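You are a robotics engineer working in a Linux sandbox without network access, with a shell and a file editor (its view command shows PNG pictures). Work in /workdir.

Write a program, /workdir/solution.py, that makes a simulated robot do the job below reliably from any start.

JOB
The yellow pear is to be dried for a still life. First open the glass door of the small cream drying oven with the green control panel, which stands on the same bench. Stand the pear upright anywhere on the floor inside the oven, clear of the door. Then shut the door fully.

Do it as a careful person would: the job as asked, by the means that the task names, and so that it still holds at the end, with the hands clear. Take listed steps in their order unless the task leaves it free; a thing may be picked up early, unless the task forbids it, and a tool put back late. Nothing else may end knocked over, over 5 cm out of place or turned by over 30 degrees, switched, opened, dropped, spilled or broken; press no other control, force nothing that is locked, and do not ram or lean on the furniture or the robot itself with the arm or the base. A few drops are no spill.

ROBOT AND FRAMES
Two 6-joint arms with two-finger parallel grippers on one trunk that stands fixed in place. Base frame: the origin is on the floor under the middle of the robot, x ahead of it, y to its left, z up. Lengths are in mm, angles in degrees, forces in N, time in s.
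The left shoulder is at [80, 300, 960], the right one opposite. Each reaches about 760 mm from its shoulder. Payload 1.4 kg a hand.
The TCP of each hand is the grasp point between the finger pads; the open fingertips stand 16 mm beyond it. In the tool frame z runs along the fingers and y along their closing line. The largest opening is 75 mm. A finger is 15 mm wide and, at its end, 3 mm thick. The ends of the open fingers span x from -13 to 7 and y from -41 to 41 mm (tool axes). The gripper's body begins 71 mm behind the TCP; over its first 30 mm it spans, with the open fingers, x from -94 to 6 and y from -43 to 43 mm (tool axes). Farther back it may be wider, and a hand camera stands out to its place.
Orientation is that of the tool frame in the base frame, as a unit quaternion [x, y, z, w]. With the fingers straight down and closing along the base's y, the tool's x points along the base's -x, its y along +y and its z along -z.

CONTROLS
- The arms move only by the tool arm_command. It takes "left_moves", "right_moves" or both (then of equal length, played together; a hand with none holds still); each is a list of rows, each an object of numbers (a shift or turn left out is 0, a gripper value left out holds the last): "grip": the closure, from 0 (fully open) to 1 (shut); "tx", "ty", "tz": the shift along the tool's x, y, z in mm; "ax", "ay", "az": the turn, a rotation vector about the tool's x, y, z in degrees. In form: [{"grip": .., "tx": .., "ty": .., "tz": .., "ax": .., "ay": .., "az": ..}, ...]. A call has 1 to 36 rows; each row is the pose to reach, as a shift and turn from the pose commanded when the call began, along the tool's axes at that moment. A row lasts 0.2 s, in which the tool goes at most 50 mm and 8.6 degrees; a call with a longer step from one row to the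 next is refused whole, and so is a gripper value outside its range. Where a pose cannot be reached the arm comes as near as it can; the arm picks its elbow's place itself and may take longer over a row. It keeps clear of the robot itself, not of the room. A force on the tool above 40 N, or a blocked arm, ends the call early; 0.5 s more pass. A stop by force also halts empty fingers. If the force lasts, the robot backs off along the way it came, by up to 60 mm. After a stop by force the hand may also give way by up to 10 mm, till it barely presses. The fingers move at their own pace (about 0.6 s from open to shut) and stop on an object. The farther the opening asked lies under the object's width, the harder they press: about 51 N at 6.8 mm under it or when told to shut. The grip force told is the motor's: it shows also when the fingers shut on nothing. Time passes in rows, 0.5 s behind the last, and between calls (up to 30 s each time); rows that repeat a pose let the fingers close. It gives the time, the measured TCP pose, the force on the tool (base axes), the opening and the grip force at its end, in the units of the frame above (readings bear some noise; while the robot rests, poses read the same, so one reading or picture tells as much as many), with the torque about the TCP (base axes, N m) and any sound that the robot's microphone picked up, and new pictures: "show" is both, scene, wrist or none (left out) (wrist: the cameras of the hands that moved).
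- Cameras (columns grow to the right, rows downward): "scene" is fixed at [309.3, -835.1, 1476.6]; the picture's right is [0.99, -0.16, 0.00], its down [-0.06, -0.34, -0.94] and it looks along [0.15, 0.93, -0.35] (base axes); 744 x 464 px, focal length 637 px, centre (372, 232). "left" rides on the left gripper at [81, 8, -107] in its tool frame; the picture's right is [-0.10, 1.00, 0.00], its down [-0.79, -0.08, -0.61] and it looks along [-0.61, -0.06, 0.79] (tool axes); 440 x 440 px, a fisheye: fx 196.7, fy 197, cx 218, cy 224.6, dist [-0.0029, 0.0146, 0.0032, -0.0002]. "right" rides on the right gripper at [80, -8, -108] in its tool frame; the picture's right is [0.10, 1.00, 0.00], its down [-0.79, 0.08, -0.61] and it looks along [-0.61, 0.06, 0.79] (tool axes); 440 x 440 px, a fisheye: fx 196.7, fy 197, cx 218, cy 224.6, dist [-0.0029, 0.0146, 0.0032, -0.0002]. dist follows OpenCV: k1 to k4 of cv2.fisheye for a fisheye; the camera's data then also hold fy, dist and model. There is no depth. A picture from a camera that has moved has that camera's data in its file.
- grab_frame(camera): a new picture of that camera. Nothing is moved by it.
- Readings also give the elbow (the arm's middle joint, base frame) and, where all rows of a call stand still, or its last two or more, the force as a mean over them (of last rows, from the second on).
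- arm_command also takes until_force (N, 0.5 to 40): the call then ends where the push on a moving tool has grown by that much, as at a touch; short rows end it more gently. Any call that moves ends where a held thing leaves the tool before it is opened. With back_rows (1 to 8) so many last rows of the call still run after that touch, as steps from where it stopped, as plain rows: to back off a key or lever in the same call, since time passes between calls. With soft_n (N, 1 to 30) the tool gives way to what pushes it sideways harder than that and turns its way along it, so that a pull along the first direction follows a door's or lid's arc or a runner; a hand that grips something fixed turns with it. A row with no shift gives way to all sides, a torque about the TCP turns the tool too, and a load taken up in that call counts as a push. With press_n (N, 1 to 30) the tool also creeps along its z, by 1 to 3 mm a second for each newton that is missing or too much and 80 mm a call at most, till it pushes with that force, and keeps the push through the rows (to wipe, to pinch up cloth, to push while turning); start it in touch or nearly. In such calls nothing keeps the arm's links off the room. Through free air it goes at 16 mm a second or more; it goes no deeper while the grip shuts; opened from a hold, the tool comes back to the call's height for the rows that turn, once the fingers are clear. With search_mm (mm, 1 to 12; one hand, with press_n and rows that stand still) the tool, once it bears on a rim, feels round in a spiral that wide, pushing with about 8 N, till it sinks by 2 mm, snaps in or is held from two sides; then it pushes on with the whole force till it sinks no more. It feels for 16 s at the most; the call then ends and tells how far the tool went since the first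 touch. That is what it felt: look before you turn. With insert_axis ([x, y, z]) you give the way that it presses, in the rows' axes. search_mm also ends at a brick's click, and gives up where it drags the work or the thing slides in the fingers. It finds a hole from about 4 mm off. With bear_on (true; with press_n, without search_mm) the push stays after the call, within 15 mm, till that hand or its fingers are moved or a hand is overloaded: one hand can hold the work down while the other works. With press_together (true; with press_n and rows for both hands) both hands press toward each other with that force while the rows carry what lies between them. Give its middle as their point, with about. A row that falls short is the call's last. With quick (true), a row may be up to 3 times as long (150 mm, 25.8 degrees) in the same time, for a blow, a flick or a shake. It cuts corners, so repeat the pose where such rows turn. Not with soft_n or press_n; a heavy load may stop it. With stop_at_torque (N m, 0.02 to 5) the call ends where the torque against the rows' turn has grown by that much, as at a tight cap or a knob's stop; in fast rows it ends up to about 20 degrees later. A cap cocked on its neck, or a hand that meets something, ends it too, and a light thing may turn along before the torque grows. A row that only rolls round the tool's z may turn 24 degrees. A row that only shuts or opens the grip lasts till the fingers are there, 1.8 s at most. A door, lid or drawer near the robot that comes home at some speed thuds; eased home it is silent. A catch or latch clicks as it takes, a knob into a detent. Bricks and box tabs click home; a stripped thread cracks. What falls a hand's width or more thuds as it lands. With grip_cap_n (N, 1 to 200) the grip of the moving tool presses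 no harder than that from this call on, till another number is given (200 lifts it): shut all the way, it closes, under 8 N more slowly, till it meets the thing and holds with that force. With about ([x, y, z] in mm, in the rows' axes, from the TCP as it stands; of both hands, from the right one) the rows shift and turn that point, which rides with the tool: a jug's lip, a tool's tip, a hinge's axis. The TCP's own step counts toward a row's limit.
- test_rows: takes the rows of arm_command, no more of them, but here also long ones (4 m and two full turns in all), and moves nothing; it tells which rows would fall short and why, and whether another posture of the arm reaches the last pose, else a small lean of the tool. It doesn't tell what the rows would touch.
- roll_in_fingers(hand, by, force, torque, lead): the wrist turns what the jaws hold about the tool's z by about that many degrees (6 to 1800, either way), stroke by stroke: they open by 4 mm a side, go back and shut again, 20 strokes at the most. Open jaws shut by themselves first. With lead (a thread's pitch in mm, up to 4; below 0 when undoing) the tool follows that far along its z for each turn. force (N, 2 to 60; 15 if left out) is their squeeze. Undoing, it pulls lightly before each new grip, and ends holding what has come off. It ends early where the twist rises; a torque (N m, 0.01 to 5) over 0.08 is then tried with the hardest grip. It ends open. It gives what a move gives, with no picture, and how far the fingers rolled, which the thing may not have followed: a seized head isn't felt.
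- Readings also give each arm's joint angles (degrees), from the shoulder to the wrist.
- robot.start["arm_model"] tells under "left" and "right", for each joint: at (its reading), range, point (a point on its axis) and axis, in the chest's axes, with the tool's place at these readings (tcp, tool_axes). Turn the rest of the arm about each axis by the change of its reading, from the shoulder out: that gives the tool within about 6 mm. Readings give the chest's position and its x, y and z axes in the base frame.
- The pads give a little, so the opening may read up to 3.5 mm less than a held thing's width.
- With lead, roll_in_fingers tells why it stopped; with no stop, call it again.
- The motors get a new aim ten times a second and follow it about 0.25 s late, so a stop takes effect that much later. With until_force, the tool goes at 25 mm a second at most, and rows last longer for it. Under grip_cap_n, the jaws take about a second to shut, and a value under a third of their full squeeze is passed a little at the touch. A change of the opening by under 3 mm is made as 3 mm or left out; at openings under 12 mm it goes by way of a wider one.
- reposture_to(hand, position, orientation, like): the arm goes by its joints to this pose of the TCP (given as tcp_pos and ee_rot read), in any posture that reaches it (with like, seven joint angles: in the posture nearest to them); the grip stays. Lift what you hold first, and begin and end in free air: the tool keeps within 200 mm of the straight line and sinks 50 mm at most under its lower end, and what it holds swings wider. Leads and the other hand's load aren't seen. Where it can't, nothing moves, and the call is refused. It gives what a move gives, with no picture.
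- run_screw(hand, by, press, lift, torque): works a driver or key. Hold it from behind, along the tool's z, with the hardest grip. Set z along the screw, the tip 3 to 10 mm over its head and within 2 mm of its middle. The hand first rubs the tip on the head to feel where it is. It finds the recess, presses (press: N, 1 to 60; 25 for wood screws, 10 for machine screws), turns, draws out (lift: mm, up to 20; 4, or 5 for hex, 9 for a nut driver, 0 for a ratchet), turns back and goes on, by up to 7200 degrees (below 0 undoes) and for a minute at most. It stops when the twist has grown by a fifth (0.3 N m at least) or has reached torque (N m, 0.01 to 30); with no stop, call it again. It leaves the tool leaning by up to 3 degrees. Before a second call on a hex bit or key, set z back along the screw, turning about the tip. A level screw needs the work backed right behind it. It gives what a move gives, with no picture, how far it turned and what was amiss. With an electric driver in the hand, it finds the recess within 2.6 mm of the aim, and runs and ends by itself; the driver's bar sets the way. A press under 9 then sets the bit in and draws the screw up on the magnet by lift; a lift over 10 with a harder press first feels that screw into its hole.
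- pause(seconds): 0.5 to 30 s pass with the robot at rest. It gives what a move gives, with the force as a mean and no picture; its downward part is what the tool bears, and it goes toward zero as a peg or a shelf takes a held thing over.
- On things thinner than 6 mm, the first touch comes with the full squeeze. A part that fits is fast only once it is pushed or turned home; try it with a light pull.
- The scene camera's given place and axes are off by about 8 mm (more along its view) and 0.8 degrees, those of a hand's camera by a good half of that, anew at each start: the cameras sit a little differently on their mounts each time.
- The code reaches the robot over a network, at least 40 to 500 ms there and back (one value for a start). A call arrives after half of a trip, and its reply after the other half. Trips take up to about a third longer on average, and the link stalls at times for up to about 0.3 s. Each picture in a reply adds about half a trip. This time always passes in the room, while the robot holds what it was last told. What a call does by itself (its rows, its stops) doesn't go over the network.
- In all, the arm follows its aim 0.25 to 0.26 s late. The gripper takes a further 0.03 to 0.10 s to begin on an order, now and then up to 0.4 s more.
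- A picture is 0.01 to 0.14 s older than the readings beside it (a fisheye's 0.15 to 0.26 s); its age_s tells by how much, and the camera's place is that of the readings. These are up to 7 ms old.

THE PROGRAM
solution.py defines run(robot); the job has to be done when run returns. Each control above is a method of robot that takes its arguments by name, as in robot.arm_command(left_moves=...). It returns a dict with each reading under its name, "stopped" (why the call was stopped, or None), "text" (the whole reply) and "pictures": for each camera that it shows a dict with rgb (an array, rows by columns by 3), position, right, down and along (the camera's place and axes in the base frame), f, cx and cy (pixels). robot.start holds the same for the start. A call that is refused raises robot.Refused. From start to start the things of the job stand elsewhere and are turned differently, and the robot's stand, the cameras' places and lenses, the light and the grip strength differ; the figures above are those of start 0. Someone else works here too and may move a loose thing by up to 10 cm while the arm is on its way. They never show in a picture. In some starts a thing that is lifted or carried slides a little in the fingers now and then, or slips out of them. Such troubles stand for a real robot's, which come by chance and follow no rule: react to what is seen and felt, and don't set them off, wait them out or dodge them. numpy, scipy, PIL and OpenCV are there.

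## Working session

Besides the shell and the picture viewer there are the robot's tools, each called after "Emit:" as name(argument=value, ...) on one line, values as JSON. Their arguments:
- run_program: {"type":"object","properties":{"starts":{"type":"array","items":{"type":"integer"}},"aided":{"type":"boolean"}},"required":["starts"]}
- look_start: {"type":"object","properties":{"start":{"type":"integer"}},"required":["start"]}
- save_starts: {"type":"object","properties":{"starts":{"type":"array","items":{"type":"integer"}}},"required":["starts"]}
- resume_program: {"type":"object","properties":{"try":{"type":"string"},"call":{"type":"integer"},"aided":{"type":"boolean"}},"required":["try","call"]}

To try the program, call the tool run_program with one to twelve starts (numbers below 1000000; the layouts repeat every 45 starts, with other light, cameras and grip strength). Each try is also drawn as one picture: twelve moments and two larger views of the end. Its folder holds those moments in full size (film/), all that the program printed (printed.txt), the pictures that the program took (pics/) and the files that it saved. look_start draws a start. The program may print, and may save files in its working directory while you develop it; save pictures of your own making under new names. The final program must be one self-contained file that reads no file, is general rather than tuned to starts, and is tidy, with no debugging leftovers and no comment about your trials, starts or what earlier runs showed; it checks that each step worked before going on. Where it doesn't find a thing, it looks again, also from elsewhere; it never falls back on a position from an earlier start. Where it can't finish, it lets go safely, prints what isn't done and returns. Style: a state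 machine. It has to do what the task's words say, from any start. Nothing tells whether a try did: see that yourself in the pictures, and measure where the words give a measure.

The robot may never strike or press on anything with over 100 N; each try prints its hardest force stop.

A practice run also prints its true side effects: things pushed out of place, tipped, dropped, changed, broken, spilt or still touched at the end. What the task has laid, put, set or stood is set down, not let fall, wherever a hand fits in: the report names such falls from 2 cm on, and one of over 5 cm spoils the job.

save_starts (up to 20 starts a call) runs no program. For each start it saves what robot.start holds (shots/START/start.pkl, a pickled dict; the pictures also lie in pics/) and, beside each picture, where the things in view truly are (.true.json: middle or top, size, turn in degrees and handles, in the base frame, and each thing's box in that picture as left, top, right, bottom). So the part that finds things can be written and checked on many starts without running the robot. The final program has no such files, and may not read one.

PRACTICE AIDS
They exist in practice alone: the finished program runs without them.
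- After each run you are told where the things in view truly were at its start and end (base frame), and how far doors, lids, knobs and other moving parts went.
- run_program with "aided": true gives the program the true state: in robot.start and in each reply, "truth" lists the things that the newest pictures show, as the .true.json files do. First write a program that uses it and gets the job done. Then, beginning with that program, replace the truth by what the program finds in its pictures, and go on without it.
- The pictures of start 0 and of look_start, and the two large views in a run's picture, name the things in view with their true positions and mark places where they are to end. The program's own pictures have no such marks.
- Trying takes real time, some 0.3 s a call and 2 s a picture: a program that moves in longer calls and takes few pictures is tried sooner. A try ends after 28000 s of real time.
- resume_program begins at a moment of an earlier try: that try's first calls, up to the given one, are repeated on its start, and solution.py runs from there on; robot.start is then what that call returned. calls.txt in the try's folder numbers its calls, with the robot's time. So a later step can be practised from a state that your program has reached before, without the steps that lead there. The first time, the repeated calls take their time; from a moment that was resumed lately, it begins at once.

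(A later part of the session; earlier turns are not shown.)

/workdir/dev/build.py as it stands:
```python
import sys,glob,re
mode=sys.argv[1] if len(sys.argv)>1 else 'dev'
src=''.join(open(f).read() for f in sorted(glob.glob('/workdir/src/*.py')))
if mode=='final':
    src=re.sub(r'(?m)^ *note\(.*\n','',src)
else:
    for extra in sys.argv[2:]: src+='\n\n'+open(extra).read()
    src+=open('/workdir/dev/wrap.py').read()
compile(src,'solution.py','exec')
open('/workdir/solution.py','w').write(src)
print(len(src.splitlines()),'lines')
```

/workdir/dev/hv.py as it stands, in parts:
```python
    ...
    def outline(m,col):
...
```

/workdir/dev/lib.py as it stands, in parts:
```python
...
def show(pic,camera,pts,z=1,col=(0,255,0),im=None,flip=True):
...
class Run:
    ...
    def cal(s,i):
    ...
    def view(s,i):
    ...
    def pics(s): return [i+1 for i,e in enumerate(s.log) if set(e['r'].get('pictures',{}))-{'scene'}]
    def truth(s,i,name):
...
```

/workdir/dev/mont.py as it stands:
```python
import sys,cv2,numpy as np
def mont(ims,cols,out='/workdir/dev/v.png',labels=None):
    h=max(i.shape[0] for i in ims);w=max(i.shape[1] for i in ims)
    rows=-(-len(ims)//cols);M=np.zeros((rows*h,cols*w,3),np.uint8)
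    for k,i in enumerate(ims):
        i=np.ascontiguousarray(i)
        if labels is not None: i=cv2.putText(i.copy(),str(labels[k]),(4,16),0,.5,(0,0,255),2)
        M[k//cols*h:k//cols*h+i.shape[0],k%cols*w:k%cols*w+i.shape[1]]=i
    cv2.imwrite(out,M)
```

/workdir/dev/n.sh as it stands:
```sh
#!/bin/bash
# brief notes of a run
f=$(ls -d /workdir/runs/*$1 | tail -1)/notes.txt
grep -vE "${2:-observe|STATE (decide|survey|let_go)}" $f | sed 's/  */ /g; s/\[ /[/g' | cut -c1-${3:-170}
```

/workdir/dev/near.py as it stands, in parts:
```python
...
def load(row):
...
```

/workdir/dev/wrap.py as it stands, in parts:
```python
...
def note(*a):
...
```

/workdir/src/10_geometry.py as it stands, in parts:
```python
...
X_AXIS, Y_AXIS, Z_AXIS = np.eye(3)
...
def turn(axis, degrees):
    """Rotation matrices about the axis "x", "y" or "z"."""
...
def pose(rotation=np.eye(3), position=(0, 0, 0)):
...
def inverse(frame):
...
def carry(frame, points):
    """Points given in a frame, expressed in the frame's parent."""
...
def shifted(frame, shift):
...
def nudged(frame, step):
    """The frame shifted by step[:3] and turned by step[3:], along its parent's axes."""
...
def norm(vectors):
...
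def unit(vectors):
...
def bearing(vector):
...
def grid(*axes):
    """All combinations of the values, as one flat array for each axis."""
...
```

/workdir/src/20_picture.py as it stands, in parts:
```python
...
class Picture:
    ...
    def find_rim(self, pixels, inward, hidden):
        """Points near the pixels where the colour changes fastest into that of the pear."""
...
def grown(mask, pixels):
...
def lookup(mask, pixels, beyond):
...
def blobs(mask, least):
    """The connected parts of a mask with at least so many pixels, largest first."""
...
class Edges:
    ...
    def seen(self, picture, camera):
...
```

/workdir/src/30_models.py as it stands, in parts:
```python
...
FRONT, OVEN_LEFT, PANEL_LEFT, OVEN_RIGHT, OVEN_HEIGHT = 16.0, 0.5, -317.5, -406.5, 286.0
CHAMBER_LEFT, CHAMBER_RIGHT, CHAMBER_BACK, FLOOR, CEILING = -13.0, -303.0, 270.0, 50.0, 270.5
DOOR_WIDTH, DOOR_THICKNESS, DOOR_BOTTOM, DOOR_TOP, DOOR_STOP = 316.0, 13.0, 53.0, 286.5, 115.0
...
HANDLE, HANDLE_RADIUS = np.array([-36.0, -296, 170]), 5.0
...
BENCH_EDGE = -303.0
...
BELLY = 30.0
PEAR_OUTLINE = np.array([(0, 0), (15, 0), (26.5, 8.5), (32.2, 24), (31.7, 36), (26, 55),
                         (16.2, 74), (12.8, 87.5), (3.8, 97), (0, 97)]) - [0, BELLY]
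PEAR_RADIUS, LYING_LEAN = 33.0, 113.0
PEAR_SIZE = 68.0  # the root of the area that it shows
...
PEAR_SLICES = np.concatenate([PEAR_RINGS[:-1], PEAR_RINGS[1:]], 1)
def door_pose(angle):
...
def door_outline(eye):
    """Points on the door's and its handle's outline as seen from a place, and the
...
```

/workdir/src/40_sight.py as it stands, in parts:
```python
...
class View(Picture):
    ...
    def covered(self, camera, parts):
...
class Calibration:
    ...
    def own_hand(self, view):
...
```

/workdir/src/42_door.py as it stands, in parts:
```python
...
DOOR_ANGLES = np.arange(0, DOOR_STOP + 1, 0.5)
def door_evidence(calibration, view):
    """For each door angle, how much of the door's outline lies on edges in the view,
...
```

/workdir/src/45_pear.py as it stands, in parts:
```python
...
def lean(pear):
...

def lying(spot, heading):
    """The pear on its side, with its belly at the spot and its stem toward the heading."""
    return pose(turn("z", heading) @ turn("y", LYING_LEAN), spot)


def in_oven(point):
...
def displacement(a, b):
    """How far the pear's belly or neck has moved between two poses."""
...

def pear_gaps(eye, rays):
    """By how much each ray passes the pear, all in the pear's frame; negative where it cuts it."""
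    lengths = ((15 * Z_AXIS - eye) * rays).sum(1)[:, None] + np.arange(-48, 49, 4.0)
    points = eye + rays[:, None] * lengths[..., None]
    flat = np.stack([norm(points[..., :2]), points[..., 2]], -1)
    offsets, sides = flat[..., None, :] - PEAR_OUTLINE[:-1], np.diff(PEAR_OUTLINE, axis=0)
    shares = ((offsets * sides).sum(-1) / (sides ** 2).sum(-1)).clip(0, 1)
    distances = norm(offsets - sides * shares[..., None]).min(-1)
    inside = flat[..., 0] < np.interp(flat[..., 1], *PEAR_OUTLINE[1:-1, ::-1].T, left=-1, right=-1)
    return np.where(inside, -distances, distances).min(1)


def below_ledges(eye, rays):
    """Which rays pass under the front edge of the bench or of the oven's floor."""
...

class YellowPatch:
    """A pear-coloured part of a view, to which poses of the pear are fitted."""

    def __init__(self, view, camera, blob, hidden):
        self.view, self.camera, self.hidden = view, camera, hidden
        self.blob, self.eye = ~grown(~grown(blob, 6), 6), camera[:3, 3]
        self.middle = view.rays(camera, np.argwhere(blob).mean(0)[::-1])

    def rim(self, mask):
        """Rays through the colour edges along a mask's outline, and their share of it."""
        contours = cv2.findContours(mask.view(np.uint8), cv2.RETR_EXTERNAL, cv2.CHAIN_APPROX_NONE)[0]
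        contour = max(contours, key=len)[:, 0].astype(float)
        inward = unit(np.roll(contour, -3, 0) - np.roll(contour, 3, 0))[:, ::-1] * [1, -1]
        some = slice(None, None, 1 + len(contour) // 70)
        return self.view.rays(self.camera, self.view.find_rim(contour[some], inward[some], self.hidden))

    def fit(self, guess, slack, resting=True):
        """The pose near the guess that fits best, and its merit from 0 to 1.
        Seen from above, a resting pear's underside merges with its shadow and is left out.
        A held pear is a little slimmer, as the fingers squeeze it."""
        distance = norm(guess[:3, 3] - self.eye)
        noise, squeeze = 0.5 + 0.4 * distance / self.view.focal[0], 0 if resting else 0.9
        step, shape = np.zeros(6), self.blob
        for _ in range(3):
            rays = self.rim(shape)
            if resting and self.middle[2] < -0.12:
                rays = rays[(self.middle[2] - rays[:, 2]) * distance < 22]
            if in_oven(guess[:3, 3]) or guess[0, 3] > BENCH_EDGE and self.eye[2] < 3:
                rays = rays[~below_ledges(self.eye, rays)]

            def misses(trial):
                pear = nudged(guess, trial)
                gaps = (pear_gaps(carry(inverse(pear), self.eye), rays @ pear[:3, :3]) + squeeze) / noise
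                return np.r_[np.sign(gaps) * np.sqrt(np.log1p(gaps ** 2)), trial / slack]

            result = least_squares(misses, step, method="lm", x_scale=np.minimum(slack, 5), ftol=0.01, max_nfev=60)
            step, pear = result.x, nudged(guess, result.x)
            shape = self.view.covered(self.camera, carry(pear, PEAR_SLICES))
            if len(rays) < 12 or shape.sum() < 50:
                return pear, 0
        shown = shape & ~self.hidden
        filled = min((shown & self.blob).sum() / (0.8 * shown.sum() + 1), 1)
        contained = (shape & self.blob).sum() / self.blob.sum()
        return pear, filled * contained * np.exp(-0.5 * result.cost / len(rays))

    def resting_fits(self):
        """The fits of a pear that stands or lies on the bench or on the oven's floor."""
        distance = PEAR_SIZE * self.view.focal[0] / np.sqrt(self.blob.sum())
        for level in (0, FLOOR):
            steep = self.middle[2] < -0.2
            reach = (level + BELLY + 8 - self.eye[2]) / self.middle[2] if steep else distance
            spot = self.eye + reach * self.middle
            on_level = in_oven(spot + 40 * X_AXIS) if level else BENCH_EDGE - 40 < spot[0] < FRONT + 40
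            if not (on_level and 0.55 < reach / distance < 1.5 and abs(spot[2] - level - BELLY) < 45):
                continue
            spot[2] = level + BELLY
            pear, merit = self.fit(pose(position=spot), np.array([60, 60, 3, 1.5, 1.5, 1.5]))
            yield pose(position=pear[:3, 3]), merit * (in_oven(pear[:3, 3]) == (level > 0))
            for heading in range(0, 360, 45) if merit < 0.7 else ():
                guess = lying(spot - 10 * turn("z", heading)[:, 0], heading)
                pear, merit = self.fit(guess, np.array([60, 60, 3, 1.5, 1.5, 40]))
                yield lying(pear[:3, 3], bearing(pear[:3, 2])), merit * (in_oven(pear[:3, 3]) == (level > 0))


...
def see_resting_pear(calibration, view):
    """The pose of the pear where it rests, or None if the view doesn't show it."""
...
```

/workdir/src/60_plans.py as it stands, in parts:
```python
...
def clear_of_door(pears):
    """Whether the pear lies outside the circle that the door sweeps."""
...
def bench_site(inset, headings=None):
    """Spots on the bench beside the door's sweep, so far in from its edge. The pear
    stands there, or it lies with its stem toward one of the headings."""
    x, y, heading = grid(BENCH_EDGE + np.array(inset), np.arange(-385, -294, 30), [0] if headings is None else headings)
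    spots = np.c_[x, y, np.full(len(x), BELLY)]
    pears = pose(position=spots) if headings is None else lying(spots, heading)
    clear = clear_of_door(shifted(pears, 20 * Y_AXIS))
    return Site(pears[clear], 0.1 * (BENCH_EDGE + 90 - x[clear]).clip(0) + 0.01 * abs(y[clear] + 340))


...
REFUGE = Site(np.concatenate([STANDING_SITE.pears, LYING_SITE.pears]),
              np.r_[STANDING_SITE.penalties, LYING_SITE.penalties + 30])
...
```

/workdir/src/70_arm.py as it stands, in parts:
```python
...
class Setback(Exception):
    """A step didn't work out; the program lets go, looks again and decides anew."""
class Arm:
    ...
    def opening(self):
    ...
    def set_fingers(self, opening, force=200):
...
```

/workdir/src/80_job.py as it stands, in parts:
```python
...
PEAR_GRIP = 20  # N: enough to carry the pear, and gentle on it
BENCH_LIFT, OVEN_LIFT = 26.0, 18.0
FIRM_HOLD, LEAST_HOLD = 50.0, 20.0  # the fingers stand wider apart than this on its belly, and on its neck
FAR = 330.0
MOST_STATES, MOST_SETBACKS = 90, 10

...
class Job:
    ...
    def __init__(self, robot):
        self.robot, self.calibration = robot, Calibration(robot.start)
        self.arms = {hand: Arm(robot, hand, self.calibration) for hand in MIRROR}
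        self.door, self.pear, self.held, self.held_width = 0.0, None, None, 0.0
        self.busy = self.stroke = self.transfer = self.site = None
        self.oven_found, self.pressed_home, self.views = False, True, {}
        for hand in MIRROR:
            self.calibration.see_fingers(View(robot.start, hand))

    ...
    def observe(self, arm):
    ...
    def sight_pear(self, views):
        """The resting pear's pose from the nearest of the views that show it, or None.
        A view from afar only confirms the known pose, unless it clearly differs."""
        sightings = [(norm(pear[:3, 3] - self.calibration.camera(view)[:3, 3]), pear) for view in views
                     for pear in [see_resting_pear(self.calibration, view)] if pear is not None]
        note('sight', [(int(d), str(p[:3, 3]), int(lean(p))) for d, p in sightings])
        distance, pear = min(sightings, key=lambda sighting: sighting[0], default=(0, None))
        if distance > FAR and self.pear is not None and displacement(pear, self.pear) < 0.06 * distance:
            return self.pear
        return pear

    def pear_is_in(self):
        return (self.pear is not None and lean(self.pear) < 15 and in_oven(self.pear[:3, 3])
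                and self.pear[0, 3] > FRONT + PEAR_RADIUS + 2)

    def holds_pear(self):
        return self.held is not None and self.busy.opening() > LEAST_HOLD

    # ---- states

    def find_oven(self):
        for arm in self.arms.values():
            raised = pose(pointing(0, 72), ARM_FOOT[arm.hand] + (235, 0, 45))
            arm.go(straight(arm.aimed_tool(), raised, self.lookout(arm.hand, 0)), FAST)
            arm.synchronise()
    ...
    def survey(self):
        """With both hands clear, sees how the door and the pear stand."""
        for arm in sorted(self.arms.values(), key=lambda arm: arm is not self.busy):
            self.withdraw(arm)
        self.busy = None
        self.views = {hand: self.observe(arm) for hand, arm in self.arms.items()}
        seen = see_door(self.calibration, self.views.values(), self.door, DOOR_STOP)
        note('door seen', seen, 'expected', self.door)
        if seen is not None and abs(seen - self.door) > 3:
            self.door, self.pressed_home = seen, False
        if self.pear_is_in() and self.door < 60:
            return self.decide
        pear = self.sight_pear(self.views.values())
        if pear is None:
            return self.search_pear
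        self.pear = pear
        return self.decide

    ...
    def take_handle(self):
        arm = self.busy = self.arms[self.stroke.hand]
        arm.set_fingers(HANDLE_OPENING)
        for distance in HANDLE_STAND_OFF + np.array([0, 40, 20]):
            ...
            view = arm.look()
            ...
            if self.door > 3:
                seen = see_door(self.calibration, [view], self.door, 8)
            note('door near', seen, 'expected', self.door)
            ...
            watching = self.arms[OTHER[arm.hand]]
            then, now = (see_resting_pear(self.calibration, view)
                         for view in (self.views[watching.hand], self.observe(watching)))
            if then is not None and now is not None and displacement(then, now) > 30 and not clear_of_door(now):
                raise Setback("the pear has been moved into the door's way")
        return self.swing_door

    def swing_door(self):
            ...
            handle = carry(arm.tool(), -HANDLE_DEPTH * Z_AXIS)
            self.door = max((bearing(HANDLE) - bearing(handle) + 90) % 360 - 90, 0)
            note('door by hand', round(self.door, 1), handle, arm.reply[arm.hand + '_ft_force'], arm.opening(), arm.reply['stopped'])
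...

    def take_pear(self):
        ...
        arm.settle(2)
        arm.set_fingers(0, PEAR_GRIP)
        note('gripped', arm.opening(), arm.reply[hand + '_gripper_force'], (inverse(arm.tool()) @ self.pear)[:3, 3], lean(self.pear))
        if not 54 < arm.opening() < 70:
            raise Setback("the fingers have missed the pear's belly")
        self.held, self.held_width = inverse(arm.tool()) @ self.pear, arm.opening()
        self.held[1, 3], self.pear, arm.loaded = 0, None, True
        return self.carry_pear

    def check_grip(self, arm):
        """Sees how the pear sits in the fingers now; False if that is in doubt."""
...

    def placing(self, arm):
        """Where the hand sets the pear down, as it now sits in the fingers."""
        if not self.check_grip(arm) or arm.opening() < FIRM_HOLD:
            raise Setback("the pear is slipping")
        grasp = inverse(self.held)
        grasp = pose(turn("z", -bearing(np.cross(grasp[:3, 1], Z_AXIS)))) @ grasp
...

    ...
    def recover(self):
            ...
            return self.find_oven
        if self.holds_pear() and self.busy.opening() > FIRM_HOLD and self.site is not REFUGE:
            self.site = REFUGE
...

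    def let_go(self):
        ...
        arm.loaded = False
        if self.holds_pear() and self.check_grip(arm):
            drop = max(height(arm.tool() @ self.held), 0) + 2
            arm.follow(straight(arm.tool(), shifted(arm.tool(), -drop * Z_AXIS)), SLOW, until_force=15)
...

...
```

```bash
cd /workdir; python - <<'E'
s=open('src/45_pear.py').read()
i=s.index('class YellowPatch:')
s=s[:i]+'''class YellowPatch:
    """A pear-coloured part of a view, to which poses of the pear are fitted."""

    def __init__(self, view, camera, blob, hidden):
        self.view, self.camera, self.hidden = view, camera, hidden
        self.blob, self.eye = ~grown(~grown(blob, 6), 6), camera[:3, 3]
        self.middle = view.rays(camera, np.argwhere(blob).mean(0)[::-1])

    def distance(self, pear):
        return norm(pear[:3, 3] - self.eye)

    def silhouette(self, pear):
        return self.view.covered(self.camera, carry(pear, PEAR_SLICES))

    def rim(self, mask, pear):
        """Rays through the colour edges along a mask's outline. Seen from above, the pear's
        underside merges with its shadow and is left out; so is what a ledge hides."""
        contours = cv2.findContours(mask.view(np.uint8), cv2.RETR_EXTERNAL, cv2.CHAIN_APPROX_NONE)[0]
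        contour = max(contours, key=len)[:, 0].astype(float)
        inward = unit(np.roll(contour, -3, 0) - np.roll(contour, 3, 0))[:, ::-1] * [1, -1]
        some = slice(None, None, 1 + len(contour) // 70)
        rays = self.view.rays(self.camera, self.view.find_rim(contour[some], inward[some], self.hidden))
        if self.middle[2] < -0.12:
            rays = rays[(self.middle[2] - rays[:, 2]) * self.distance(pear) < 22]
        if in_oven(pear[:3, 3]) or pear[0, 3] > BENCH_EDGE and self.eye[2] < 3:
            rays = rays[~below_ledges(self.eye, rays)]
        return rays

    def misses(self, pear, rays, expected):
        noise = 0.5 + 0.4 * self.distance(expected) / self.view.focal[0]
        gaps = pear_gaps(carry(inverse(pear), self.eye), rays @ pear[:3, :3]) / noise
        return np.sign(gaps) * np.sqrt(np.log1p(gaps ** 2))

    def overlap(self, shape):
        shown = shape & ~self.hidden
        filled = min((shown & self.blob).sum() / (0.8 * shown.sum() + 1), 1)
        return filled * (shape & self.blob).sum() / self.blob.sum()

    def spots(self):
        """Where on the bench or on the oven's floor a pear would give this patch."""
        distance = PEAR_SIZE * self.view.focal[0] / np.sqrt(self.blob.sum())
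        for level in (0, FLOOR):
            reach = (level + BELLY + 8 - self.eye[2]) / self.middle[2] if self.middle[2] < -0.2 else distance
            spot = self.eye + reach * self.middle
            on_level = in_oven(spot + 40 * X_AXIS) if level else BENCH_EDGE - 40 < spot[0] < FRONT + 40
            if on_level and 0.55 < reach / distance < 1.5 and abs(spot[2] - level - BELLY) < 45:
                yield np.r_[spot[:2], level + BELLY]


class Sighting(NamedTuple):
    """A pose of the pear, how well it fits (0 to 1), and the patch that shows it."""

    pear: np.ndarray
    merit: float
    patch: YellowPatch


def best_sighting(sightings):
    return max(sightings, key=lambda sighting: sighting.merit, default=None)


def fit_pear(patches, guess, turn_slack):
    """The resting pose near the guess that fits all the patches best.
    Its place holds for the first patch; the others' cameras may be a little off."""
    slack = np.r_[60, 60, 3, np.full(3, turn_slack), np.full(3 * len(patches) - 3, 7)]
    step, shapes = np.zeros(len(slack)), [patch.blob for patch in patches]

    def poses(trial):
        return shifted(nudged(guess, trial[:6]), np.r_[0, 0, 0, trial[6:]].reshape(-1, 3))

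    def misses(trial):
        return np.concatenate([patch.misses(pear, rays, guess)
                               for patch, pear, rays in zip(patches, poses(trial), rims)] + [trial / slack])

    for _ in range(3):
        rims = [patch.rim(shape, guess) for patch, shape in zip(patches, shapes)]
        result = least_squares(misses, step, method="lm", x_scale=np.minimum(slack, 5), ftol=0.01,
                               max_nfev=10 * len(step))
        step, shapes = result.x, list(map(YellowPatch.silhouette, patches, poses(result.x)))
        if len(rims[0]) < 12 or min(shape.sum() for shape in shapes) < 50:
            return Sighting(guess, 0, patches[0])
    pear, overlap = poses(step)[0], np.mean(list(map(YellowPatch.overlap, patches, shapes)))
    merit = overlap * np.exp(-0.5 * result.cost / sum(map(len, rims)))
    supported = in_oven(pear[:3, 3]) == (guess[2, 3] > FLOOR)
    if lean(pear) < MOST_STANDING_LEAN:
        return Sighting(pose(position=pear[:3, 3]), merit * supported, patches[0])
    return Sighting(fallen(pear[:3, 3], bearing(pear[:3, 2]), lean(pear)), merit * supported, patches[0])


def rest_pear(patches, spot, good_enough):
    """The best fit of a pear near the spot: standing if that is good enough, else also fallen over."""
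    fits = [fit_pear(patches, pose(position=spot), 1.5)]
    for heading in range(0, 360, 45) if fits[0].merit < good_enough else ():
        guess = fallen(spot + turn("z", heading) @ (-10, 0, 2), heading, 80)
        fits.append(fit_pear(patches, guess, 30))
    return best_sighting(fits)


def see_pear(calibration, view):
    """The pear where it rests, or None if the view doesn't show it."""
    camera, hidden = calibration.camera(view), view.outside | calibration.own_hand(view)
    mask = cv2.morphologyEx(view.pear_coloured.view(np.uint8), cv2.MORPH_OPEN, np.ones((3, 3)))
    patches = [YellowPatch(view, camera, blob, hidden & ~grown(mask, 5)) for blob in blobs(mask, 100)[:4]]
    best = best_sighting(rest_pear([patch], spot, 0.7) for patch in patches for spot in patch.spots())
    return best if best and best.merit > 0.4 else None


def agreed_pose(sightings):
    """The pear's pose as the first sighting has it. As one view can't tell which way
    a fallen pear points, that is settled by all of them together."""
    first = sightings[0].pear
    if all(lean(sighting.pear) == 0 for sighting in sightings):
        return first
    spot = np.r_[first[:2, 3], BELLY + FLOOR * in_oven(first[:3, 3])]
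    joint = rest_pear([sighting.patch for sighting in sightings], spot, 0.75)
    return joint.pear if joint.merit > 0.55 else first
'''
s=s.replace('''def lying(spot, heading):
    """The pear on its side, with its belly at the spot and its stem toward the heading."""
    return pose(turn("z", heading) @ turn("y", LYING_LEAN), spot)
''','''def fallen(spot, heading, angle):
    """The pear with its belly at the spot, leaning by the angle toward the heading."""
    return pose(turn("z", heading) @ turn("y", angle), spot)
''')
s=s.replace('''def pear_gaps(eye, rays):''','''def sunk(held, opening):
    """A held pear after it has slid down between the fingers till they stand so far apart."""
    radii, heights = PEAR_OUTLINE[:3:-1].T
    return held @ pose(position=-np.interp(opening / 2 + 1, radii, heights, right=0) * Z_AXIS)


def pear_gaps(eye, rays):''')
open('src/45_pear.py','w').write(s)
s=open('src/30_models.py').read()
s=s.replace('PEAR_RADIUS, LYING_LEAN = 33.0, 113.0','PEAR_RADIUS, MOST_STANDING_LEAN, LYING_LEAN = 33.0, 22.0, 113.0')
open('src/30_models.py','w').write(s)
s=open('src/60_plans.py').read()
s=s.replace('lying(spots, heading)','fallen(spots, heading, LYING_LEAN)')
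open('src/60_plans.py','w').write(s)
E
cat > dev/fall3.py <<'E'
import sys;sys.path.insert(0,'/workdir/dev')
from lib import *
from near import load
rows=pickle.load(open('/workdir/dev/fall.pkl','rb'))
for n in ('024_start13','024_start15','016_start17'):
    S=[];keys=[k for k in rows if k[0]==n][:22];j=0
    while j<len(keys):
        grp=keys[j:j+2] if j+1<len(keys) and keys[j+1][1]==keys[j][1]+1 else keys[j:j+1];j+=len(grp);t0=time.time()
        new=sorted(filter(None,(see_pear(*load(rows[k])) for k in grp)),key=lambda s:s.patch.distance(s.pear))
        if not new: print(grp,'none');continue
        S=(new+[s for s in S if norm(s.pear[:3,3]-new[0].pear[:3,3])<60])[:4]
        p=agreed_pose(S)
        print(n,[k[1] for k in grp],len(S),int(new[0].patch.distance(p)),f'single h{bearing(new[0].pear[:3,2]):.0f} l{lean(new[0].pear):.0f} joint h{bearing(p[:3,2]):.0f} l{lean(p):.0f}',(carry(p,[0,0,18.5])-rows[grp[0]]['T']).round(),round(time.time()-t0,1))
E
python dev/fall3.py
```

```text
024_start13 [31, 32] 2 450 single h153 l78 joint h154 l77 [ 5. -2.  1.] 2.4
024_start13 [35] 3 241 single h144 l86 joint h155 l76 [ 1. -1.  4.] 3.5
024_start13 [37] 4 182 single h149 l76 joint h144 l81 [0. 8. 2.] 4.9
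024_start13 [41, 42] 4 443 single h137 l77 joint h149 l79 [2. 1. 2.] 5.8
024_start13 [45] 4 244 single h149 l81 joint h149 l79 [ 3. -0.  2.] 5.4
024_start13 [49, 50] 4 446 single h131 l74 joint h150 l79 [4. 0. 1.] 5.8
024_start13 [53] 4 238 single h150 l76 joint h150 l78 [ 3. -0.  2.] 5.3
024_start13 [57, 58] 4 450 single h-49 l94 joint h151 l76 [ 5. -2.  0.] 5.5
024_start13 [61] 4 255 single h144 l86 joint h150 l77 [ 3.  1. -2.] 5.6
024_start13 [64, 65] 4 450 single h131 l73 joint h147 l81 [ 5. -0. -1.] 5.7
024_start13 [68] 4 192 single h150 l81 joint h150 l79 [ 3. -0. -1.] 5.7
024_start13 [71, 72] 4 450 single h-49 l94 joint h150 l79 [ 5. -1. -1.] 5.7
024_start13 [75] 4 239 single h150 l76 joint h150 l79 [ 4. -0.  2.] 5.2
024_start13 [79, 80] 4 447 single h-47 l94 joint h151 l78 [ 4. -1.  0.] 5.7
024_start13 [83] 4 195 single h147 l87 joint h150 l78 [ 3.  0. -1.] 5.6
[('024_start15', 53)] none
024_start15 [56, 57] 2 414 single h105 l67 joint h144 l53 [-3. -3.  6.] 3.5
024_start15 [60] 3 176 single h125 l52 joint h124 l58 [-1.  5.  8.] 5.1
024_start15 [63, 64] 4 422 single h142 l53 joint h124 l59 [4. 2. 1.] 9.1
024_start15 [67] 4 256 single h121 l56 joint h124 l59 [0. 4. 7.] 7.8
024_start15 [70, 71] 4 421 single h141 l53 joint h123 l59 [3. 2. 1.] 8.7
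024_start15 [74] 4 265 single h126 l60 joint h123 l59 [1. 0. 3.] 6.1
024_start15 [76] 4 202 single h119 l59 joint h129 l57 [-1.  2.  1.] 5.3
024_start15 [79, 80] 4 420 single h105 l68 joint h124 l59 [2. 1. 2.] 5.8
024_start15 [83] 4 265 single h123 l62 joint h123 l59 [ 1. -3.  5.] 6.2
024_start15 [87, 88] 4 419 single h118 l63 joint h122 l61 [2. 2. 1.] 7.1
024_start15 [91] 4 181 single h122 l75 joint h123 l61 [1. 1. 4.] 6.2
024_start15 [94, 95] 4 420 single h140 l54 joint h123 l60 [4. 3. 1.] 8.1
024_start15 [98] 4 257 single h121 l56 joint h123 l59 [0. 4. 7.] 7.0
024_start15 [101, 102] 4 421 single h130 l57 joint h123 l59 [5. 2. 1.] 8.1
016_start17 [58, 59] 2 339 single h-179 l110 joint h-174 l76 [-9. -3. 17.] 3.4
016_start17 [62] 3 259 single h173 l110 joint h-179 l112 [-11.   3.   2.] 4.1
016_start17 [64] 4 185 single h-176 l113 joint h-179 l112 [-7.  2.  1.] 7.3
```

```bash
cd /workdir; python - <<'E'
s=open('src/45_pear.py').read()
i=s.index('def sunk(');j=s.index('def pear_gaps(')
s=s[:i]+s[j:]
i=s.index('def agreed_pose(')
s=s[:i]+'''def agreed_pose(sightings):
    """The pear's pose as the first sighting has it. As one view can't tell which way
    a fallen pear points, that is settled by all of them together."""
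    first, patches = sightings[0].pear, [sighting.patch for sighting in sightings]
    toppled = [sighting.pear for sighting in sightings if lean(sighting.pear) > 0]
    if not toppled:
        return first
    spot = np.r_[first[:2, 3], BELLY + FLOOR * in_oven(first[:3, 3])]
    joint = best_sighting([rest_pear(patches, spot, 0.75)]
                          + [fit_pear(patches, pose(pear[:3, :3], spot), 30) for pear in toppled])
    return joint.pear if joint.merit > 0.55 else first
'''
open('src/45_pear.py','w').write(s)

s=open('src/80_job.py').read()
def rep(a,b):
    global s
    assert s.count(a)==1,(a,s.count(a))
    s=s.replace(a,b)
rep('''FIRM_HOLD, LEAST_HOLD = 50.0, 20.0  # the fingers stand wider apart than this on its belly, and on its neck
FAR = 330.0
''','''LEAST_HOLD = 20.0  # the fingers stand wider apart than this while they hold any part of the pear
NARROWINGS, SLIDES = (0, 11, 31, 38), (0, 25, 44, 57)  # how far they close as it sinks between them
SMALL_SLIDE, MOST_SLIDE = 8.0, 24.0
FAR = 330.0
''')
rep('''        self.door, self.pear, self.held, self.held_width = 0.0, None, None, 0.0
        self.busy = self.stroke = self.transfer = self.site = None
        self.oven_found, self.pressed_home, self.views = False, True, {}
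''','''        self.oven_found, self.door, self.pressed_home = False, 0.0, True
        self.pear, self.sightings, self.views = None, [], {}
        self.held = self.as_gripped = self.grip_width = None
        self.busy = self.stroke = self.transfer = self.site = None
''')
i=s.index('        sightings = [(norm(pear');j=s.index('    def pear_is_in(')
s=s[:i]+'''        new = sorted(filter(None, (see_pear(self.calibration, view) for view in views)), key=Sighting.distance)
        if not new:
            return None
        earlier = [old for old in self.sightings if norm(old.pear[:3, 3] - new[0].pear[:3, 3]) < 60]
        self.sightings = (new + earlier)[:4]
        pear, distance = agreed_pose(self.sightings), new[0].distance()
        note('sight', [(int(x.distance()), str(x.pear[:3, 3]), int(lean(x.pear))) for x in new], int(lean(pear)), int(bearing(pear[:3, 2])))
        if distance > FAR and self.pear is not None and displacement(pear, self.pear) < 0.06 * distance:
            return self.pear
        return pear

'''+s[j:]
rep('''        return self.held is not None and self.busy.opening() > LEAST_HOLD
''','''        return self.held is not None and self.busy.opening() > LEAST_HOLD

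    def feel_slide(self):
        """How far the held pear has sunk between the fingers; its pose in the hand follows that."""
        slide, tool = np.interp(self.grip_width - self.busy.opening(), NARROWINGS, SLIDES), self.busy.tool()
        self.held = inverse(tool) @ shifted(tool @ self.as_gripped, -slide * Z_AXIS)
        return slide
''')
rep('''            then, now = (see_resting_pear(self.calibration, view)
                         for view in (self.views[watching.hand], self.observe(watching)))
            if then is not None and now is not None and displacement(then, now) > 30 and not clear_of_door(now):
''','''            then, now = (see_pear(self.calibration, view)
                         for view in (self.views[watching.hand], self.observe(watching)))
            if then and now and norm(then.pear[:3, 3] - now.pear[:3, 3]) > 30 and not clear_of_door(now.pear):
''')
rep('''        arm.set_fingers(0, PEAR_GRIP)
''','''        arm.set_fingers(0, PEAR_GRIP)
        self.sightings = []
''')
rep('''        self.held, self.held_width = inverse(arm.tool()) @ self.pear, arm.opening()
        self.held[1, 3], self.pear, arm.loaded = 0, None, True
''','''        self.held = self.as_gripped = inverse(arm.tool()) @ self.pear
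        self.held[1, 3] = 0  # the fingers have centred it
        self.grip_width, self.pear, arm.loaded = arm.opening(), None, True
''')
i=s.index('    def check_grip(');j=s.index('    def placing(')
s=s[:i]+s[j:]
rep('''        if not self.check_grip(arm) or arm.opening() < FIRM_HOLD:
            raise Setback("the pear is slipping")
''','''        self.observe(arm)
        note('held', arm.opening(), round(self.feel_slide(), 1))
        if self.feel_slide() > (MOST_SLIDE if self.site is REFUGE else SMALL_SLIDE):
            raise Setback("the pear is slipping")
''')
rep('''        if self.holds_pear() and self.busy.opening() > FIRM_HOLD and self.site is not REFUGE:''',
'''        if self.holds_pear() and self.feel_slide() < MOST_SLIDE and self.site is not REFUGE:''')
rep('''        if self.holds_pear() and self.check_grip(arm):
            drop''','''        if self.holds_pear():
            self.feel_slide()
            drop''')
open('src/80_job.py','w').write(s)

s=open('src/45_pear.py').read()
rep('''    patch: YellowPatch

''','''    patch: YellowPatch

    def distance(self):
        return self.patch.distance(self.pear)

''')
open('src/45_pear.py','w').write(s)
E
sed -i 's/in (.sight., .held.)/in ("sight", "held")/' dev/wrap.py
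python dev/build.py dev; python dev/fall3.py | tail -3
python - <<'E'
import sys;sys.path.insert(0,'/workdir/dev')
from lib import *
from near import load
out=[]
for k,row in pickle.load(open('/workdir/dev/near.pkl','rb')).items():
    if row['held'] or k[0]=='016_start1': continue
    c,v=load(row);T=row['T'];eye=c.camera(v)[:3,3];u=unit(T-eye);s=see_pear(c,v)
    if s is None: print(k,'none');continue
    e=s.pear[:3,3]-T
    out.append((k,[norm(T-eye),s.merit*10,e@u,e@unit(np.cross(Z_AXIS,u)),e[2],lean(s.pear)]))
a=np.array([x[1] for x in out]);print(len(a),a.mean(0),a.std(0))
for k,x in out:
    if x[5]>0 or x[1]<7 or abs(x[2])>9: print(k,np.array(x))
E
```

```text
1649 lines
016_start17 [58, 59] 2 342 single h-179 l110 joint h-179 l110 [-6.  0.  4.] 3.7
016_start17 [62] 3 259 single h173 l110 joint h-180 l112 [-11.   3.   2.] 5.0
016_start17 [64] 4 185 single h-176 l113 joint h-179 l112 [-7.  1.  1.] 9.1
137 [212.6   9.1  -2.2   1.    0.9   0. ] [32.2  0.5  2.7  1.6  1.5  0. ]
('016_start17', 37) [270.3   6.1  -5.2   1.8   0.5   0. ]
('016_start18', 15) [272.8   9.3  -9.7  -0.7   1.4   0. ]
```

```bash
cd /workdir; dev/n.sh 024_start12 | sed -n 18,50p; python - <<'E'
import sys;sys.path.insert(0,'/workdir/dev')
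from lib import *
R=Run('024_start12');ims=[]
for i in R.pics():
    if not 78<=i<=104: continue
    c=R.cal(i+1);v=R.view(i);d=R.log[i]['door'];t=R.truth(i,'drying cabinet door')
    on,n=door_evidence(c,v);m=on/(n+15);w=abs(DOOR_ANGLES-d)<=10
    print(i,v.hand,R.log[i-1]['stack'][0],'door',round(d,1),'true',t and t['now'],'best',DOOR_ANGLES[w][m[w].argmax()],m[w].max().round(2),n[w][m[w].argmax()])
    if R.log[i-1]['stack'][0]=='take_handle':
        cam=c.camera(v);eye=inverse(door_pose(t['now'] if t else d))@cam
        ims.append(show(v,eye,door_outline(eye[:3,3]).points,z=1))
mont(ims,3)
E
```

```text
[33] sight [(185, '[-214.1 -322.2 29.1]', 0)] TRUE [-215.1 -322.3 30.5] 0 0.0
[37] door seen 0.0 expected 0.0
[37] sight [(491, '[-212.5 -318.8 31.1]', 0), (422, '[-208.9 -322.4 31.2]', 0)] TRUE [-215.1 -322.3 30.5] 0 0.0
[37] wanted 104.0 direct True
[37] stroke left [0. 104.] 0.19
[37] STATE take_handle 97.1
[40] door near 0.0 expected 0.0
[43] STATE swing_door 119.5
[46] door by hand 103.0 [-284.1 103.3 160. ] [-7.4, -2.3, -1.7] 9.8 None
[53] door seen 102.5 expected 103.04384028982741
[53] sight [(489, '[-212.6 -321.2 30.2]', 0), (422, '[-210.2 -321.1 31.2]', 0)] TRUE [-215.1 -322.3 30.5] 0 102.8
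[53] wanted 103.04384028982741 direct True
[53] STATE take_pear 156.0
[56] sight [(255, '[-215.6 -319.9 31.4]', 0)] TRUE [-215.1 -322.3 30.5] 0 102.8
[58] sight [(192, '[-213.9 -319.1 31.3]', 0)] TRUE [-215.1 -322.3 30.5] 0 102.8
[61] gripped 62.9 17.5 [-1.1 0.2 2.1] 0.0
[61] STATE carry_pear 179.9
[63] held 62.9 [-1.3 0.3 2.6 -0.1 -1. 0.3] TRUE [-216.1 -320.3 51.5] 1 102.8
[63] placing [66.8 -144.4 79.5] 0 [126. 122. 123. -1. 120. -1. -1.]
[65] held 62.9 [0.9 0.1 -0. -0. -2. 0. ] TRUE [-46.4 -123.8 101.5] 1 102.8
[65] placing [60.2 -144.5 80.5] 0 [125. 126. 121. 120. 110. -1. -1.]
[66] STATE set_pear_down 197.5
[67] held 62.9 [-0.6 0.1 0.2 -0.4 2.7 0.9] TRUE [59.5 -146.2 109.5] 2 102.8
[67] placing [66.7 -144.5 79.9] 0 [125. 120. 123. -1. 119. -1. -1.]
[70] down [0.7 -1.2 5.1 -0.1 -0.4 0.1]
[71] unloaded [-0.1 0.1 -2.6 0. -0.4 0.4]
[72] lower [0.8 -0.3 -3.4 0. -0.6 0.4]
[76] sight [(186, '[67.9 -145.5 78.8]', 0)] TRUE [72.5 -146.2 80.5] 0 102.8
[80] door seen 102.5 expected 103.04384028982741
[80] sight [(632, '[54.2 -143. 81.5]', 0), (707, '[61.5 -156.6 81.8]', 0)] TRUE [72.5 -146.2 80.5] 0 102.8
[80] stroke left [103. 0.] 0.19
[80] STATE take_handle 230.7
[83] door near None expected 103.04384028982741
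79 left survey door 103.0 true 102.8 best 102.5 0.56 103.0
80 right survey door 103.0 true 102.8 best 101.0 0.64 91.0
83 left take_handle door 103.0 true 102.8 best 104.0 0.28 112.0
85 left take_handle door 103.0 true 102.8 best 97.0 0.32 106.0
87 left take_handle door 103.0 true 102.8 best 96.5 0.37 97.0
90 left survey door 103.0 true 102.8 best 102.5 0.64 104.0
91 right survey door 103.0 true 102.8 best 100.5 0.65 91.0
94 left take_handle door 104.0 true 102.8 best 104.0 0.51 113.0
```

View /workdir/dev/v.png

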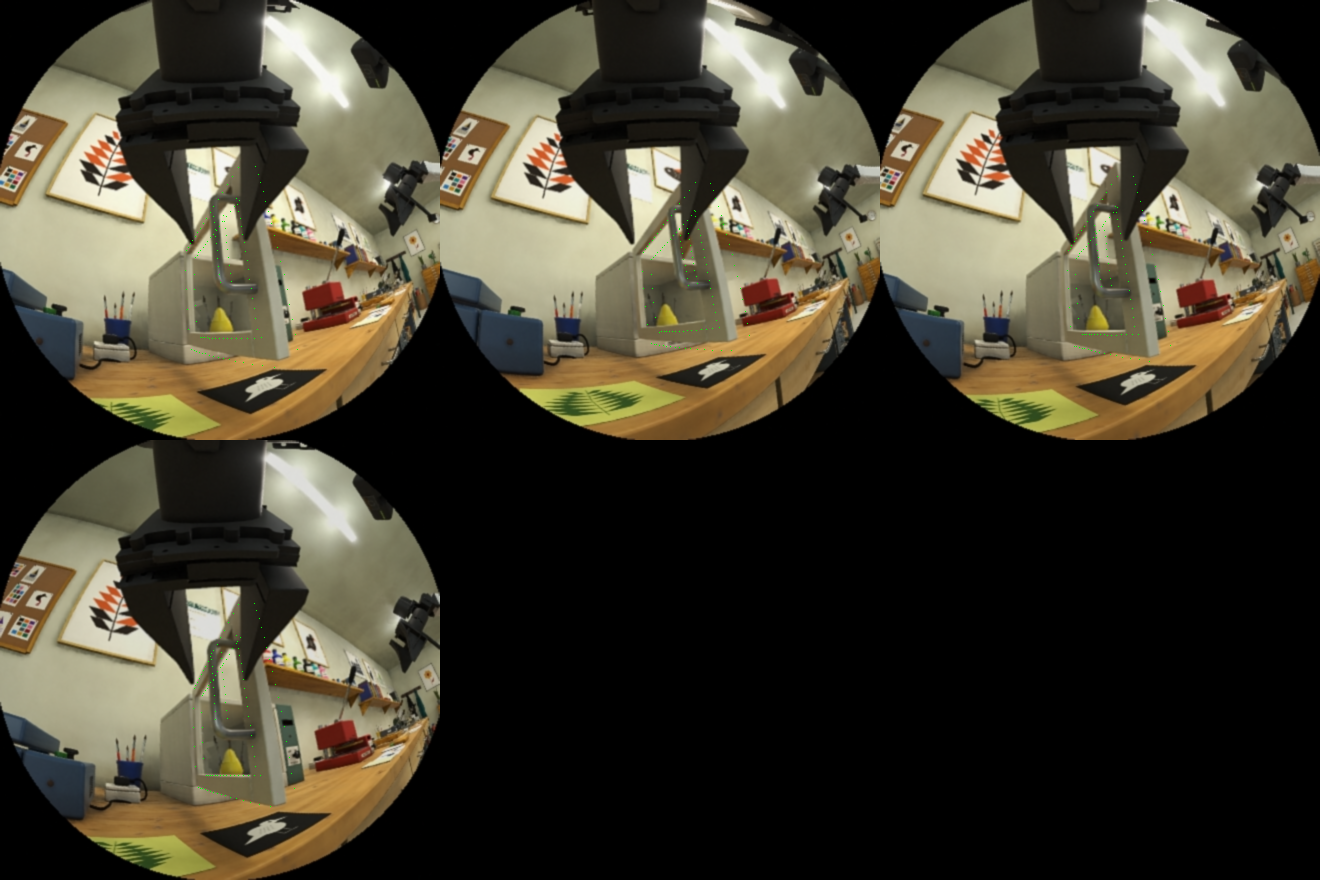

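```bash
cd /workdir; dev/n.sh 024_start12 "STATE (decide|survey|let_go)" | awk -F'[][]' '$2>=44 && $2<=100' | grep -E "observe|door|home|STATE"
```

```text
[46] door by hand 103.0 [-284.1 103.3 160. ] [-7.4, -2.3, -1.7] 9.8 None
[52] observe left miss [0. -0.2 -0.2] corr [1.3 -0.5 1.8 -0.5 -0.9 0. ]
[53] observe right miss [0.1 -0.2 -0.1] corr [0.1 -0.1 -0.4 0.1 0. 0. ]
[53] door seen 102.5 expected 103.04384028982741
[53] STATE take_pear 156.0
[56] observe left miss [-0.8 0.6 -1.5] corr [-0.4 1.4 -0.6 0.8 0.2 0.1]
[58] observe left miss [-0.5 0.7 1.4] corr [-0.7 -0.5 0.3 0.1 0.1 -0.2]
[61] STATE carry_pear 179.9
[63] observe left miss [-1. 1. -1.1] corr [-0.8 0. -0.2 0.2 0.2 -0.1]
[65] observe left miss [0.5 1. 3.1] corr [-0.7 0.2 -0.9 0. 0.2 -0.1]
[66] STATE set_pear_down 197.5
[67] observe left miss [-0.9 -0.5 13.8] corr [-2.6 0.8 -2.8 0. 0.5 -0.1]
[76] observe left miss [2.5 -0.3 -17.8] corr [1.7 0.7 1.9 -0. -0.3 0.1]
[79] observe left miss [-0.1 -0.4 0.3] corr [1. -0.6 3.1 -0.5 -1. 0.1]
[80] observe right miss [0.1 -0.2 -0.1] corr [0. -0.1 -0.3 0. 0. 0. ]
[80] door seen 102.5 expected 103.04384028982741
[80] STATE take_handle 230.7
[83] observe left corr None
[83] door near None expected 103.04384028982741
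[85] observe left corr None
[85] door near None expected 103.04384028982741
[87] observe left corr None
[87] door near None expected 103.04384028982741
[87] STATE recover 255.8
[90] observe left miss [0. -0.1 -0.2] corr [5.2 3.6 -4.1 -0.4 -0.3 -0.2]
[91] observe right miss [0.2 -0.2 -0.1] corr [-1.7 -5.1 1.3 0.2 -0.2 0.3]
[91] door seen 102.5 expected 103.04384028982741
[91] STATE take_handle 264.4
[94] observe left corr [0.5 -1.1 -2.3 -0.1 0.4 -0.2]
[94] door near 104.0 expected 103.04384028982741
[96] STATE swing_door 282.7
[99] !! ['swing_door', 'go'] heard: click
```

```bash
cd /workdir; cat > dev/dn.py <<'E'
import sys;sys.path.insert(0,'/workdir/dev')
from lib import *
def ev(calibration, view, angles, shifts):
    camera, hidden = calibration.camera(view), view.outside | calibration.own_hand(view)
    smooth = cv2.GaussianBlur(view.rgb, (0, 0), 0.8) / view.level
    gradient = np.stack(np.gradient(smooth, axis=(1, 0)), -1).reshape(*hidden.shape, 6)
    out=[]
    for angle in angles:
        eye = inverse(door_pose(angle)) @ camera
        pixels, normals = door_outline(eye[:3, 3]).seen(view, eye)
        shown = ~lookup(hidden, pixels, True)
        spots=pixels[shown]+shifts[:,None]
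        slopes = np.stack([map_coordinates(layer, [spots[...,1],spots[...,0]], order=1) for layer in np.moveaxis(gradient, 2, 0)],-1).reshape(len(shifts),-1, 3, 2)
        across = norm((slopes * normals[shown, None]).sum(-1))
        along = norm((slopes * normals[shown, None, ::-1] * [1, -1]).sum(-1))
        out.append(np.tanh((across - 2 * along).clip(0) / 0.06).sum(1)/(shown.sum()+15))
    return np.array(out)
for d in sorted(glob.glob('/workdir/runs/02*')):
    n=d.split('/')[-1]
    try: R=Run(n);R.cal(1)
    except Exception: continue
    for i in R.pics():
        if R.log[i-1]['stack'][0]!='take_handle' or R.log[i-1]['door']<3 or R.view(i).opening>50: continue
        c=R.cal(i+1);v=R.view(i);t=R.truth(i,'drying cabinet door');T=t['now'] if t else R.log[i-1]['door']
        A=np.arange(round(T)-12,round(T)+12,.5);s=''
        for r in (0,2,4,6):
            sh=np.array(grid(*[np.arange(-r,r+1,2.)]*2)).T
            m=ev(c,v,A,sh);b=np.unravel_index(m.argmax(),m.shape);far=abs(A-T)>4
            s+=f' | {A[b[0]]-T:+.1f} {m.max():.2f} {sh[b[1]].astype(int)} bg {m[far].max():.2f}'
        print(n,i,v.hand[0],round(T),s)
E
python dev/dn.py
```

```text
020_start1 103 r 85  | +0.9 0.58 [0 0] bg 0.39 | +0.9 0.65 [0 2] bg 0.44 | +0.9 0.65 [0 2] bg 0.44 | +0.9 0.65 [0 2] bg 0.45
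020_start17 81 l 107  | +0.6 0.49 [0 0] bg 0.36 | +0.1 0.55 [2 2] bg 0.40 | +0.1 0.55 [2 2] bg 0.42 | +0.1 0.55 [2 2] bg 0.42
020_start2 58 l 103  | +1.3 0.44 [0 0] bg 0.41 | +0.8 0.59 [2 2] bg 0.43 | +0.3 0.63 [2 4] bg 0.47 | +0.3 0.63 [2 4] bg 0.47
020_start3 59 l 102  | +1.3 0.61 [0 0] bg 0.38 | +1.3 0.61 [0 0] bg 0.44 | +1.3 0.61 [0 0] bg 0.44 | +1.3 0.61 [0 0] bg 0.44
023_start24 82 l 78  | +1.0 0.65 [0 0] bg 0.43 | +0.5 0.66 [2 0] bg 0.48 | +0.5 0.66 [2 0] bg 0.48 | +0.5 0.66 [2 0] bg 0.48
023_start4 56 r 84  | +0.3 0.59 [0 0] bg 0.39 | +0.8 0.61 [-2  0] bg 0.44 | +0.8 0.61 [-2  0] bg 0.44 | +0.8 0.61 [-2  0] bg 0.44
023_start7 132 l 103  | +1.3 0.57 [0 0] bg 0.41 | +0.3 0.57 [2 0] bg 0.42 | +0.3 0.57 [2 0] bg 0.45 | +0.3 0.57 [2 0] bg 0.45
023_start8 93 l 102  | +1.4 0.56 [0 0] bg 0.37 | +1.9 0.61 [-2  2] bg 0.43 | +1.9 0.61 [-2  2] bg 0.43 | +1.9 0.61 [-2  2] bg 0.43
023_start9 81 l 103  | +0.4 0.59 [0 0] bg 0.37 | +0.4 0.60 [2 0] bg 0.41 | -0.1 0.60 [4 0] bg 0.41 | -0.1 0.60 [4 0] bg 0.41
024_start10 83 l 102  | +1.0 0.54 [0 0] bg 0.41 | +0.5 0.58 [2 2] bg 0.44 | +0.5 0.58 [2 2] bg 0.44 | +0.5 0.58 [2 2] bg 0.44
024_start11 81 l 103  | +0.9 0.57 [0 0] bg 0.39 | +1.4 0.61 [0 2] bg 0.43 | +1.4 0.61 [0 2] bg 0.43 | +1.4 0.61 [0 2] bg 0.43
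024_start12 83 l 103  | +1.2 0.28 [0 0] bg 0.27 | -4.8 0.42 [0 2] bg 0.42 | +1.2 0.55 [2 4] bg 0.42 | +0.7 0.62 [2 6] bg 0.45
024_start12 85 l 103  | -5.8 0.32 [0 0] bg 0.32 | -6.3 0.37 [2 2] bg 0.37 | -5.3 0.45 [0 4] bg 0.45 | +1.7 0.55 [6 6] bg 0.47
024_start12 87 l 103  | -6.3 0.37 [0 0] bg 0.37 | +1.7 0.43 [2 2] bg 0.40 | +1.2 0.52 [4 4] bg 0.43 | +1.2 0.56 [6 6] bg 0.43
024_start12 94 l 103  | +1.2 0.51 [0 0] bg 0.38 | +1.2 0.61 [0 2] bg 0.42 | +1.2 0.61 [0 2] bg 0.42 | +1.2 0.61 [0 2] bg 0.42
024_start14 80 l 103  | +1.1 0.62 [0 0] bg 0.38 | +1.1 0.62 [0 0] bg 0.43 | +1.1 0.62 [0 0] bg 0.43 | +1.1 0.62 [0 0] bg 0.43
024_start19 58 l 103  | +0.9 0.58 [0 0] bg 0.38 | +0.9 0.59 [0 2] bg 0.42 | +0.9 0.59 [0 2] bg 0.42 | +0.9 0.59 [0 2] bg 0.43
024_start22 92 l 102  | +0.6 0.56 [0 0] bg 0.39 | +0.6 0.60 [2 0] bg 0.45 | +0.6 0.60 [2 0] bg 0.45 | +0.6 0.60 [2 0] bg 0.45
```

```bash
cd /workdir; cat > src/42_door.py <<'E'


# ---------------------------------------------------------- finding the door

DOOR_ANGLES = np.arange(0, DOOR_STOP + 1, 0.5)


def door_evidence(calibration, view, angles, play):
    """For each door angle, how much of the door's outline lies on edges in the view, give
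    or take a shift of so many pixels, and how many points of that outline are in sight."""
    camera, hidden = calibration.camera(view), view.outside | calibration.own_hand(view)
    smooth = cv2.GaussianBlur(view.rgb, (0, 0), 0.8) / view.level
    layers = np.moveaxis(np.stack(np.gradient(smooth, axis=(1, 0)), -1).reshape(*hidden.shape, 6), 2, 0)
    shifts = np.array(grid(*[np.arange(-play, play + 1, 2)] * 2)).T
    evidence = []
    for angle in angles:
        eye = inverse(door_pose(angle)) @ camera
        pixels, normals = door_outline(eye[:3, 3]).seen(view, eye)
        shown = ~lookup(hidden, pixels, True)
        spots = (pixels[shown, None] + shifts).T[::-1]
        slopes = np.stack([map_coordinates(layer, spots, order=1) for layer in layers], -1)
        slopes = slopes.reshape(len(shifts), shown.sum(), 3, 2)
        across = norm((slopes * normals[shown, None]).sum(-1))
        along = norm((slopes * normals[shown, None, ::-1] * [1, -1]).sum(-1))
        evidence.append((np.tanh((across - 2 * along).clip(0) / 0.06).sum(1).max(), shown.sum()))
    return np.array(evidence).T


def see_door(calibration, views, expected, within=DOOR_STOP, play=0):
    """The door's angle, sought so many degrees round the expected one; None if it doesn't show."""
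    angles = DOOR_ANGLES[abs(DOOR_ANGLES - expected) <= within]
    on_edges, in_sight = sum(door_evidence(calibration, view, angles, play) for view in views)
    merits = on_edges / (in_sight + 15)
    best = (merits + 0.08 * np.exp(-((angles - expected) / 4) ** 2)).argmax()
    return angles[best] if merits[best] > 0.5 else None
E
python - <<'E'
s=open('/workdir/src/80_job.py').read()
s=s.replace("see_door(self.calibration, self.views.values(), self.door, DOOR_STOP)","see_door(self.calibration, self.views.values(), self.door)")
s=s.replace("see_door(self.calibration, [view], self.door, 8)","see_door(self.calibration, [view], self.door, within=8, play=6)")
s=s.replace("self.door = max((bearing(HANDLE) - bearing(handle) + 90) % 360 - 90, 0)","self.door = np.clip((bearing(HANDLE) - bearing(handle) + 90) % 360 - 90, 0, DOOR_STOP)")
open('/workdir/src/80_job.py','w').write(s)
E
python dev/build.py dev
python - <<'E'
import sys;sys.path.insert(0,'/workdir/dev')
from lib import *
R=Run('024_start12')
for i in (83,85,87,94): print(see_door(R.cal(i+1),[R.view(i)],103.04,8,6))
print(see_door(R.cal(81),[R.view(79),R.view(80)],103.04),see_door(R.cal(81),[R.view(79),R.view(80)],20),see_door(R.cal(13),[R.view(11),R.view(12)],0))
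E
```

```text
1652 lines
103.5
104.5
104.0
104.0
102.5 102.5 0.0
```

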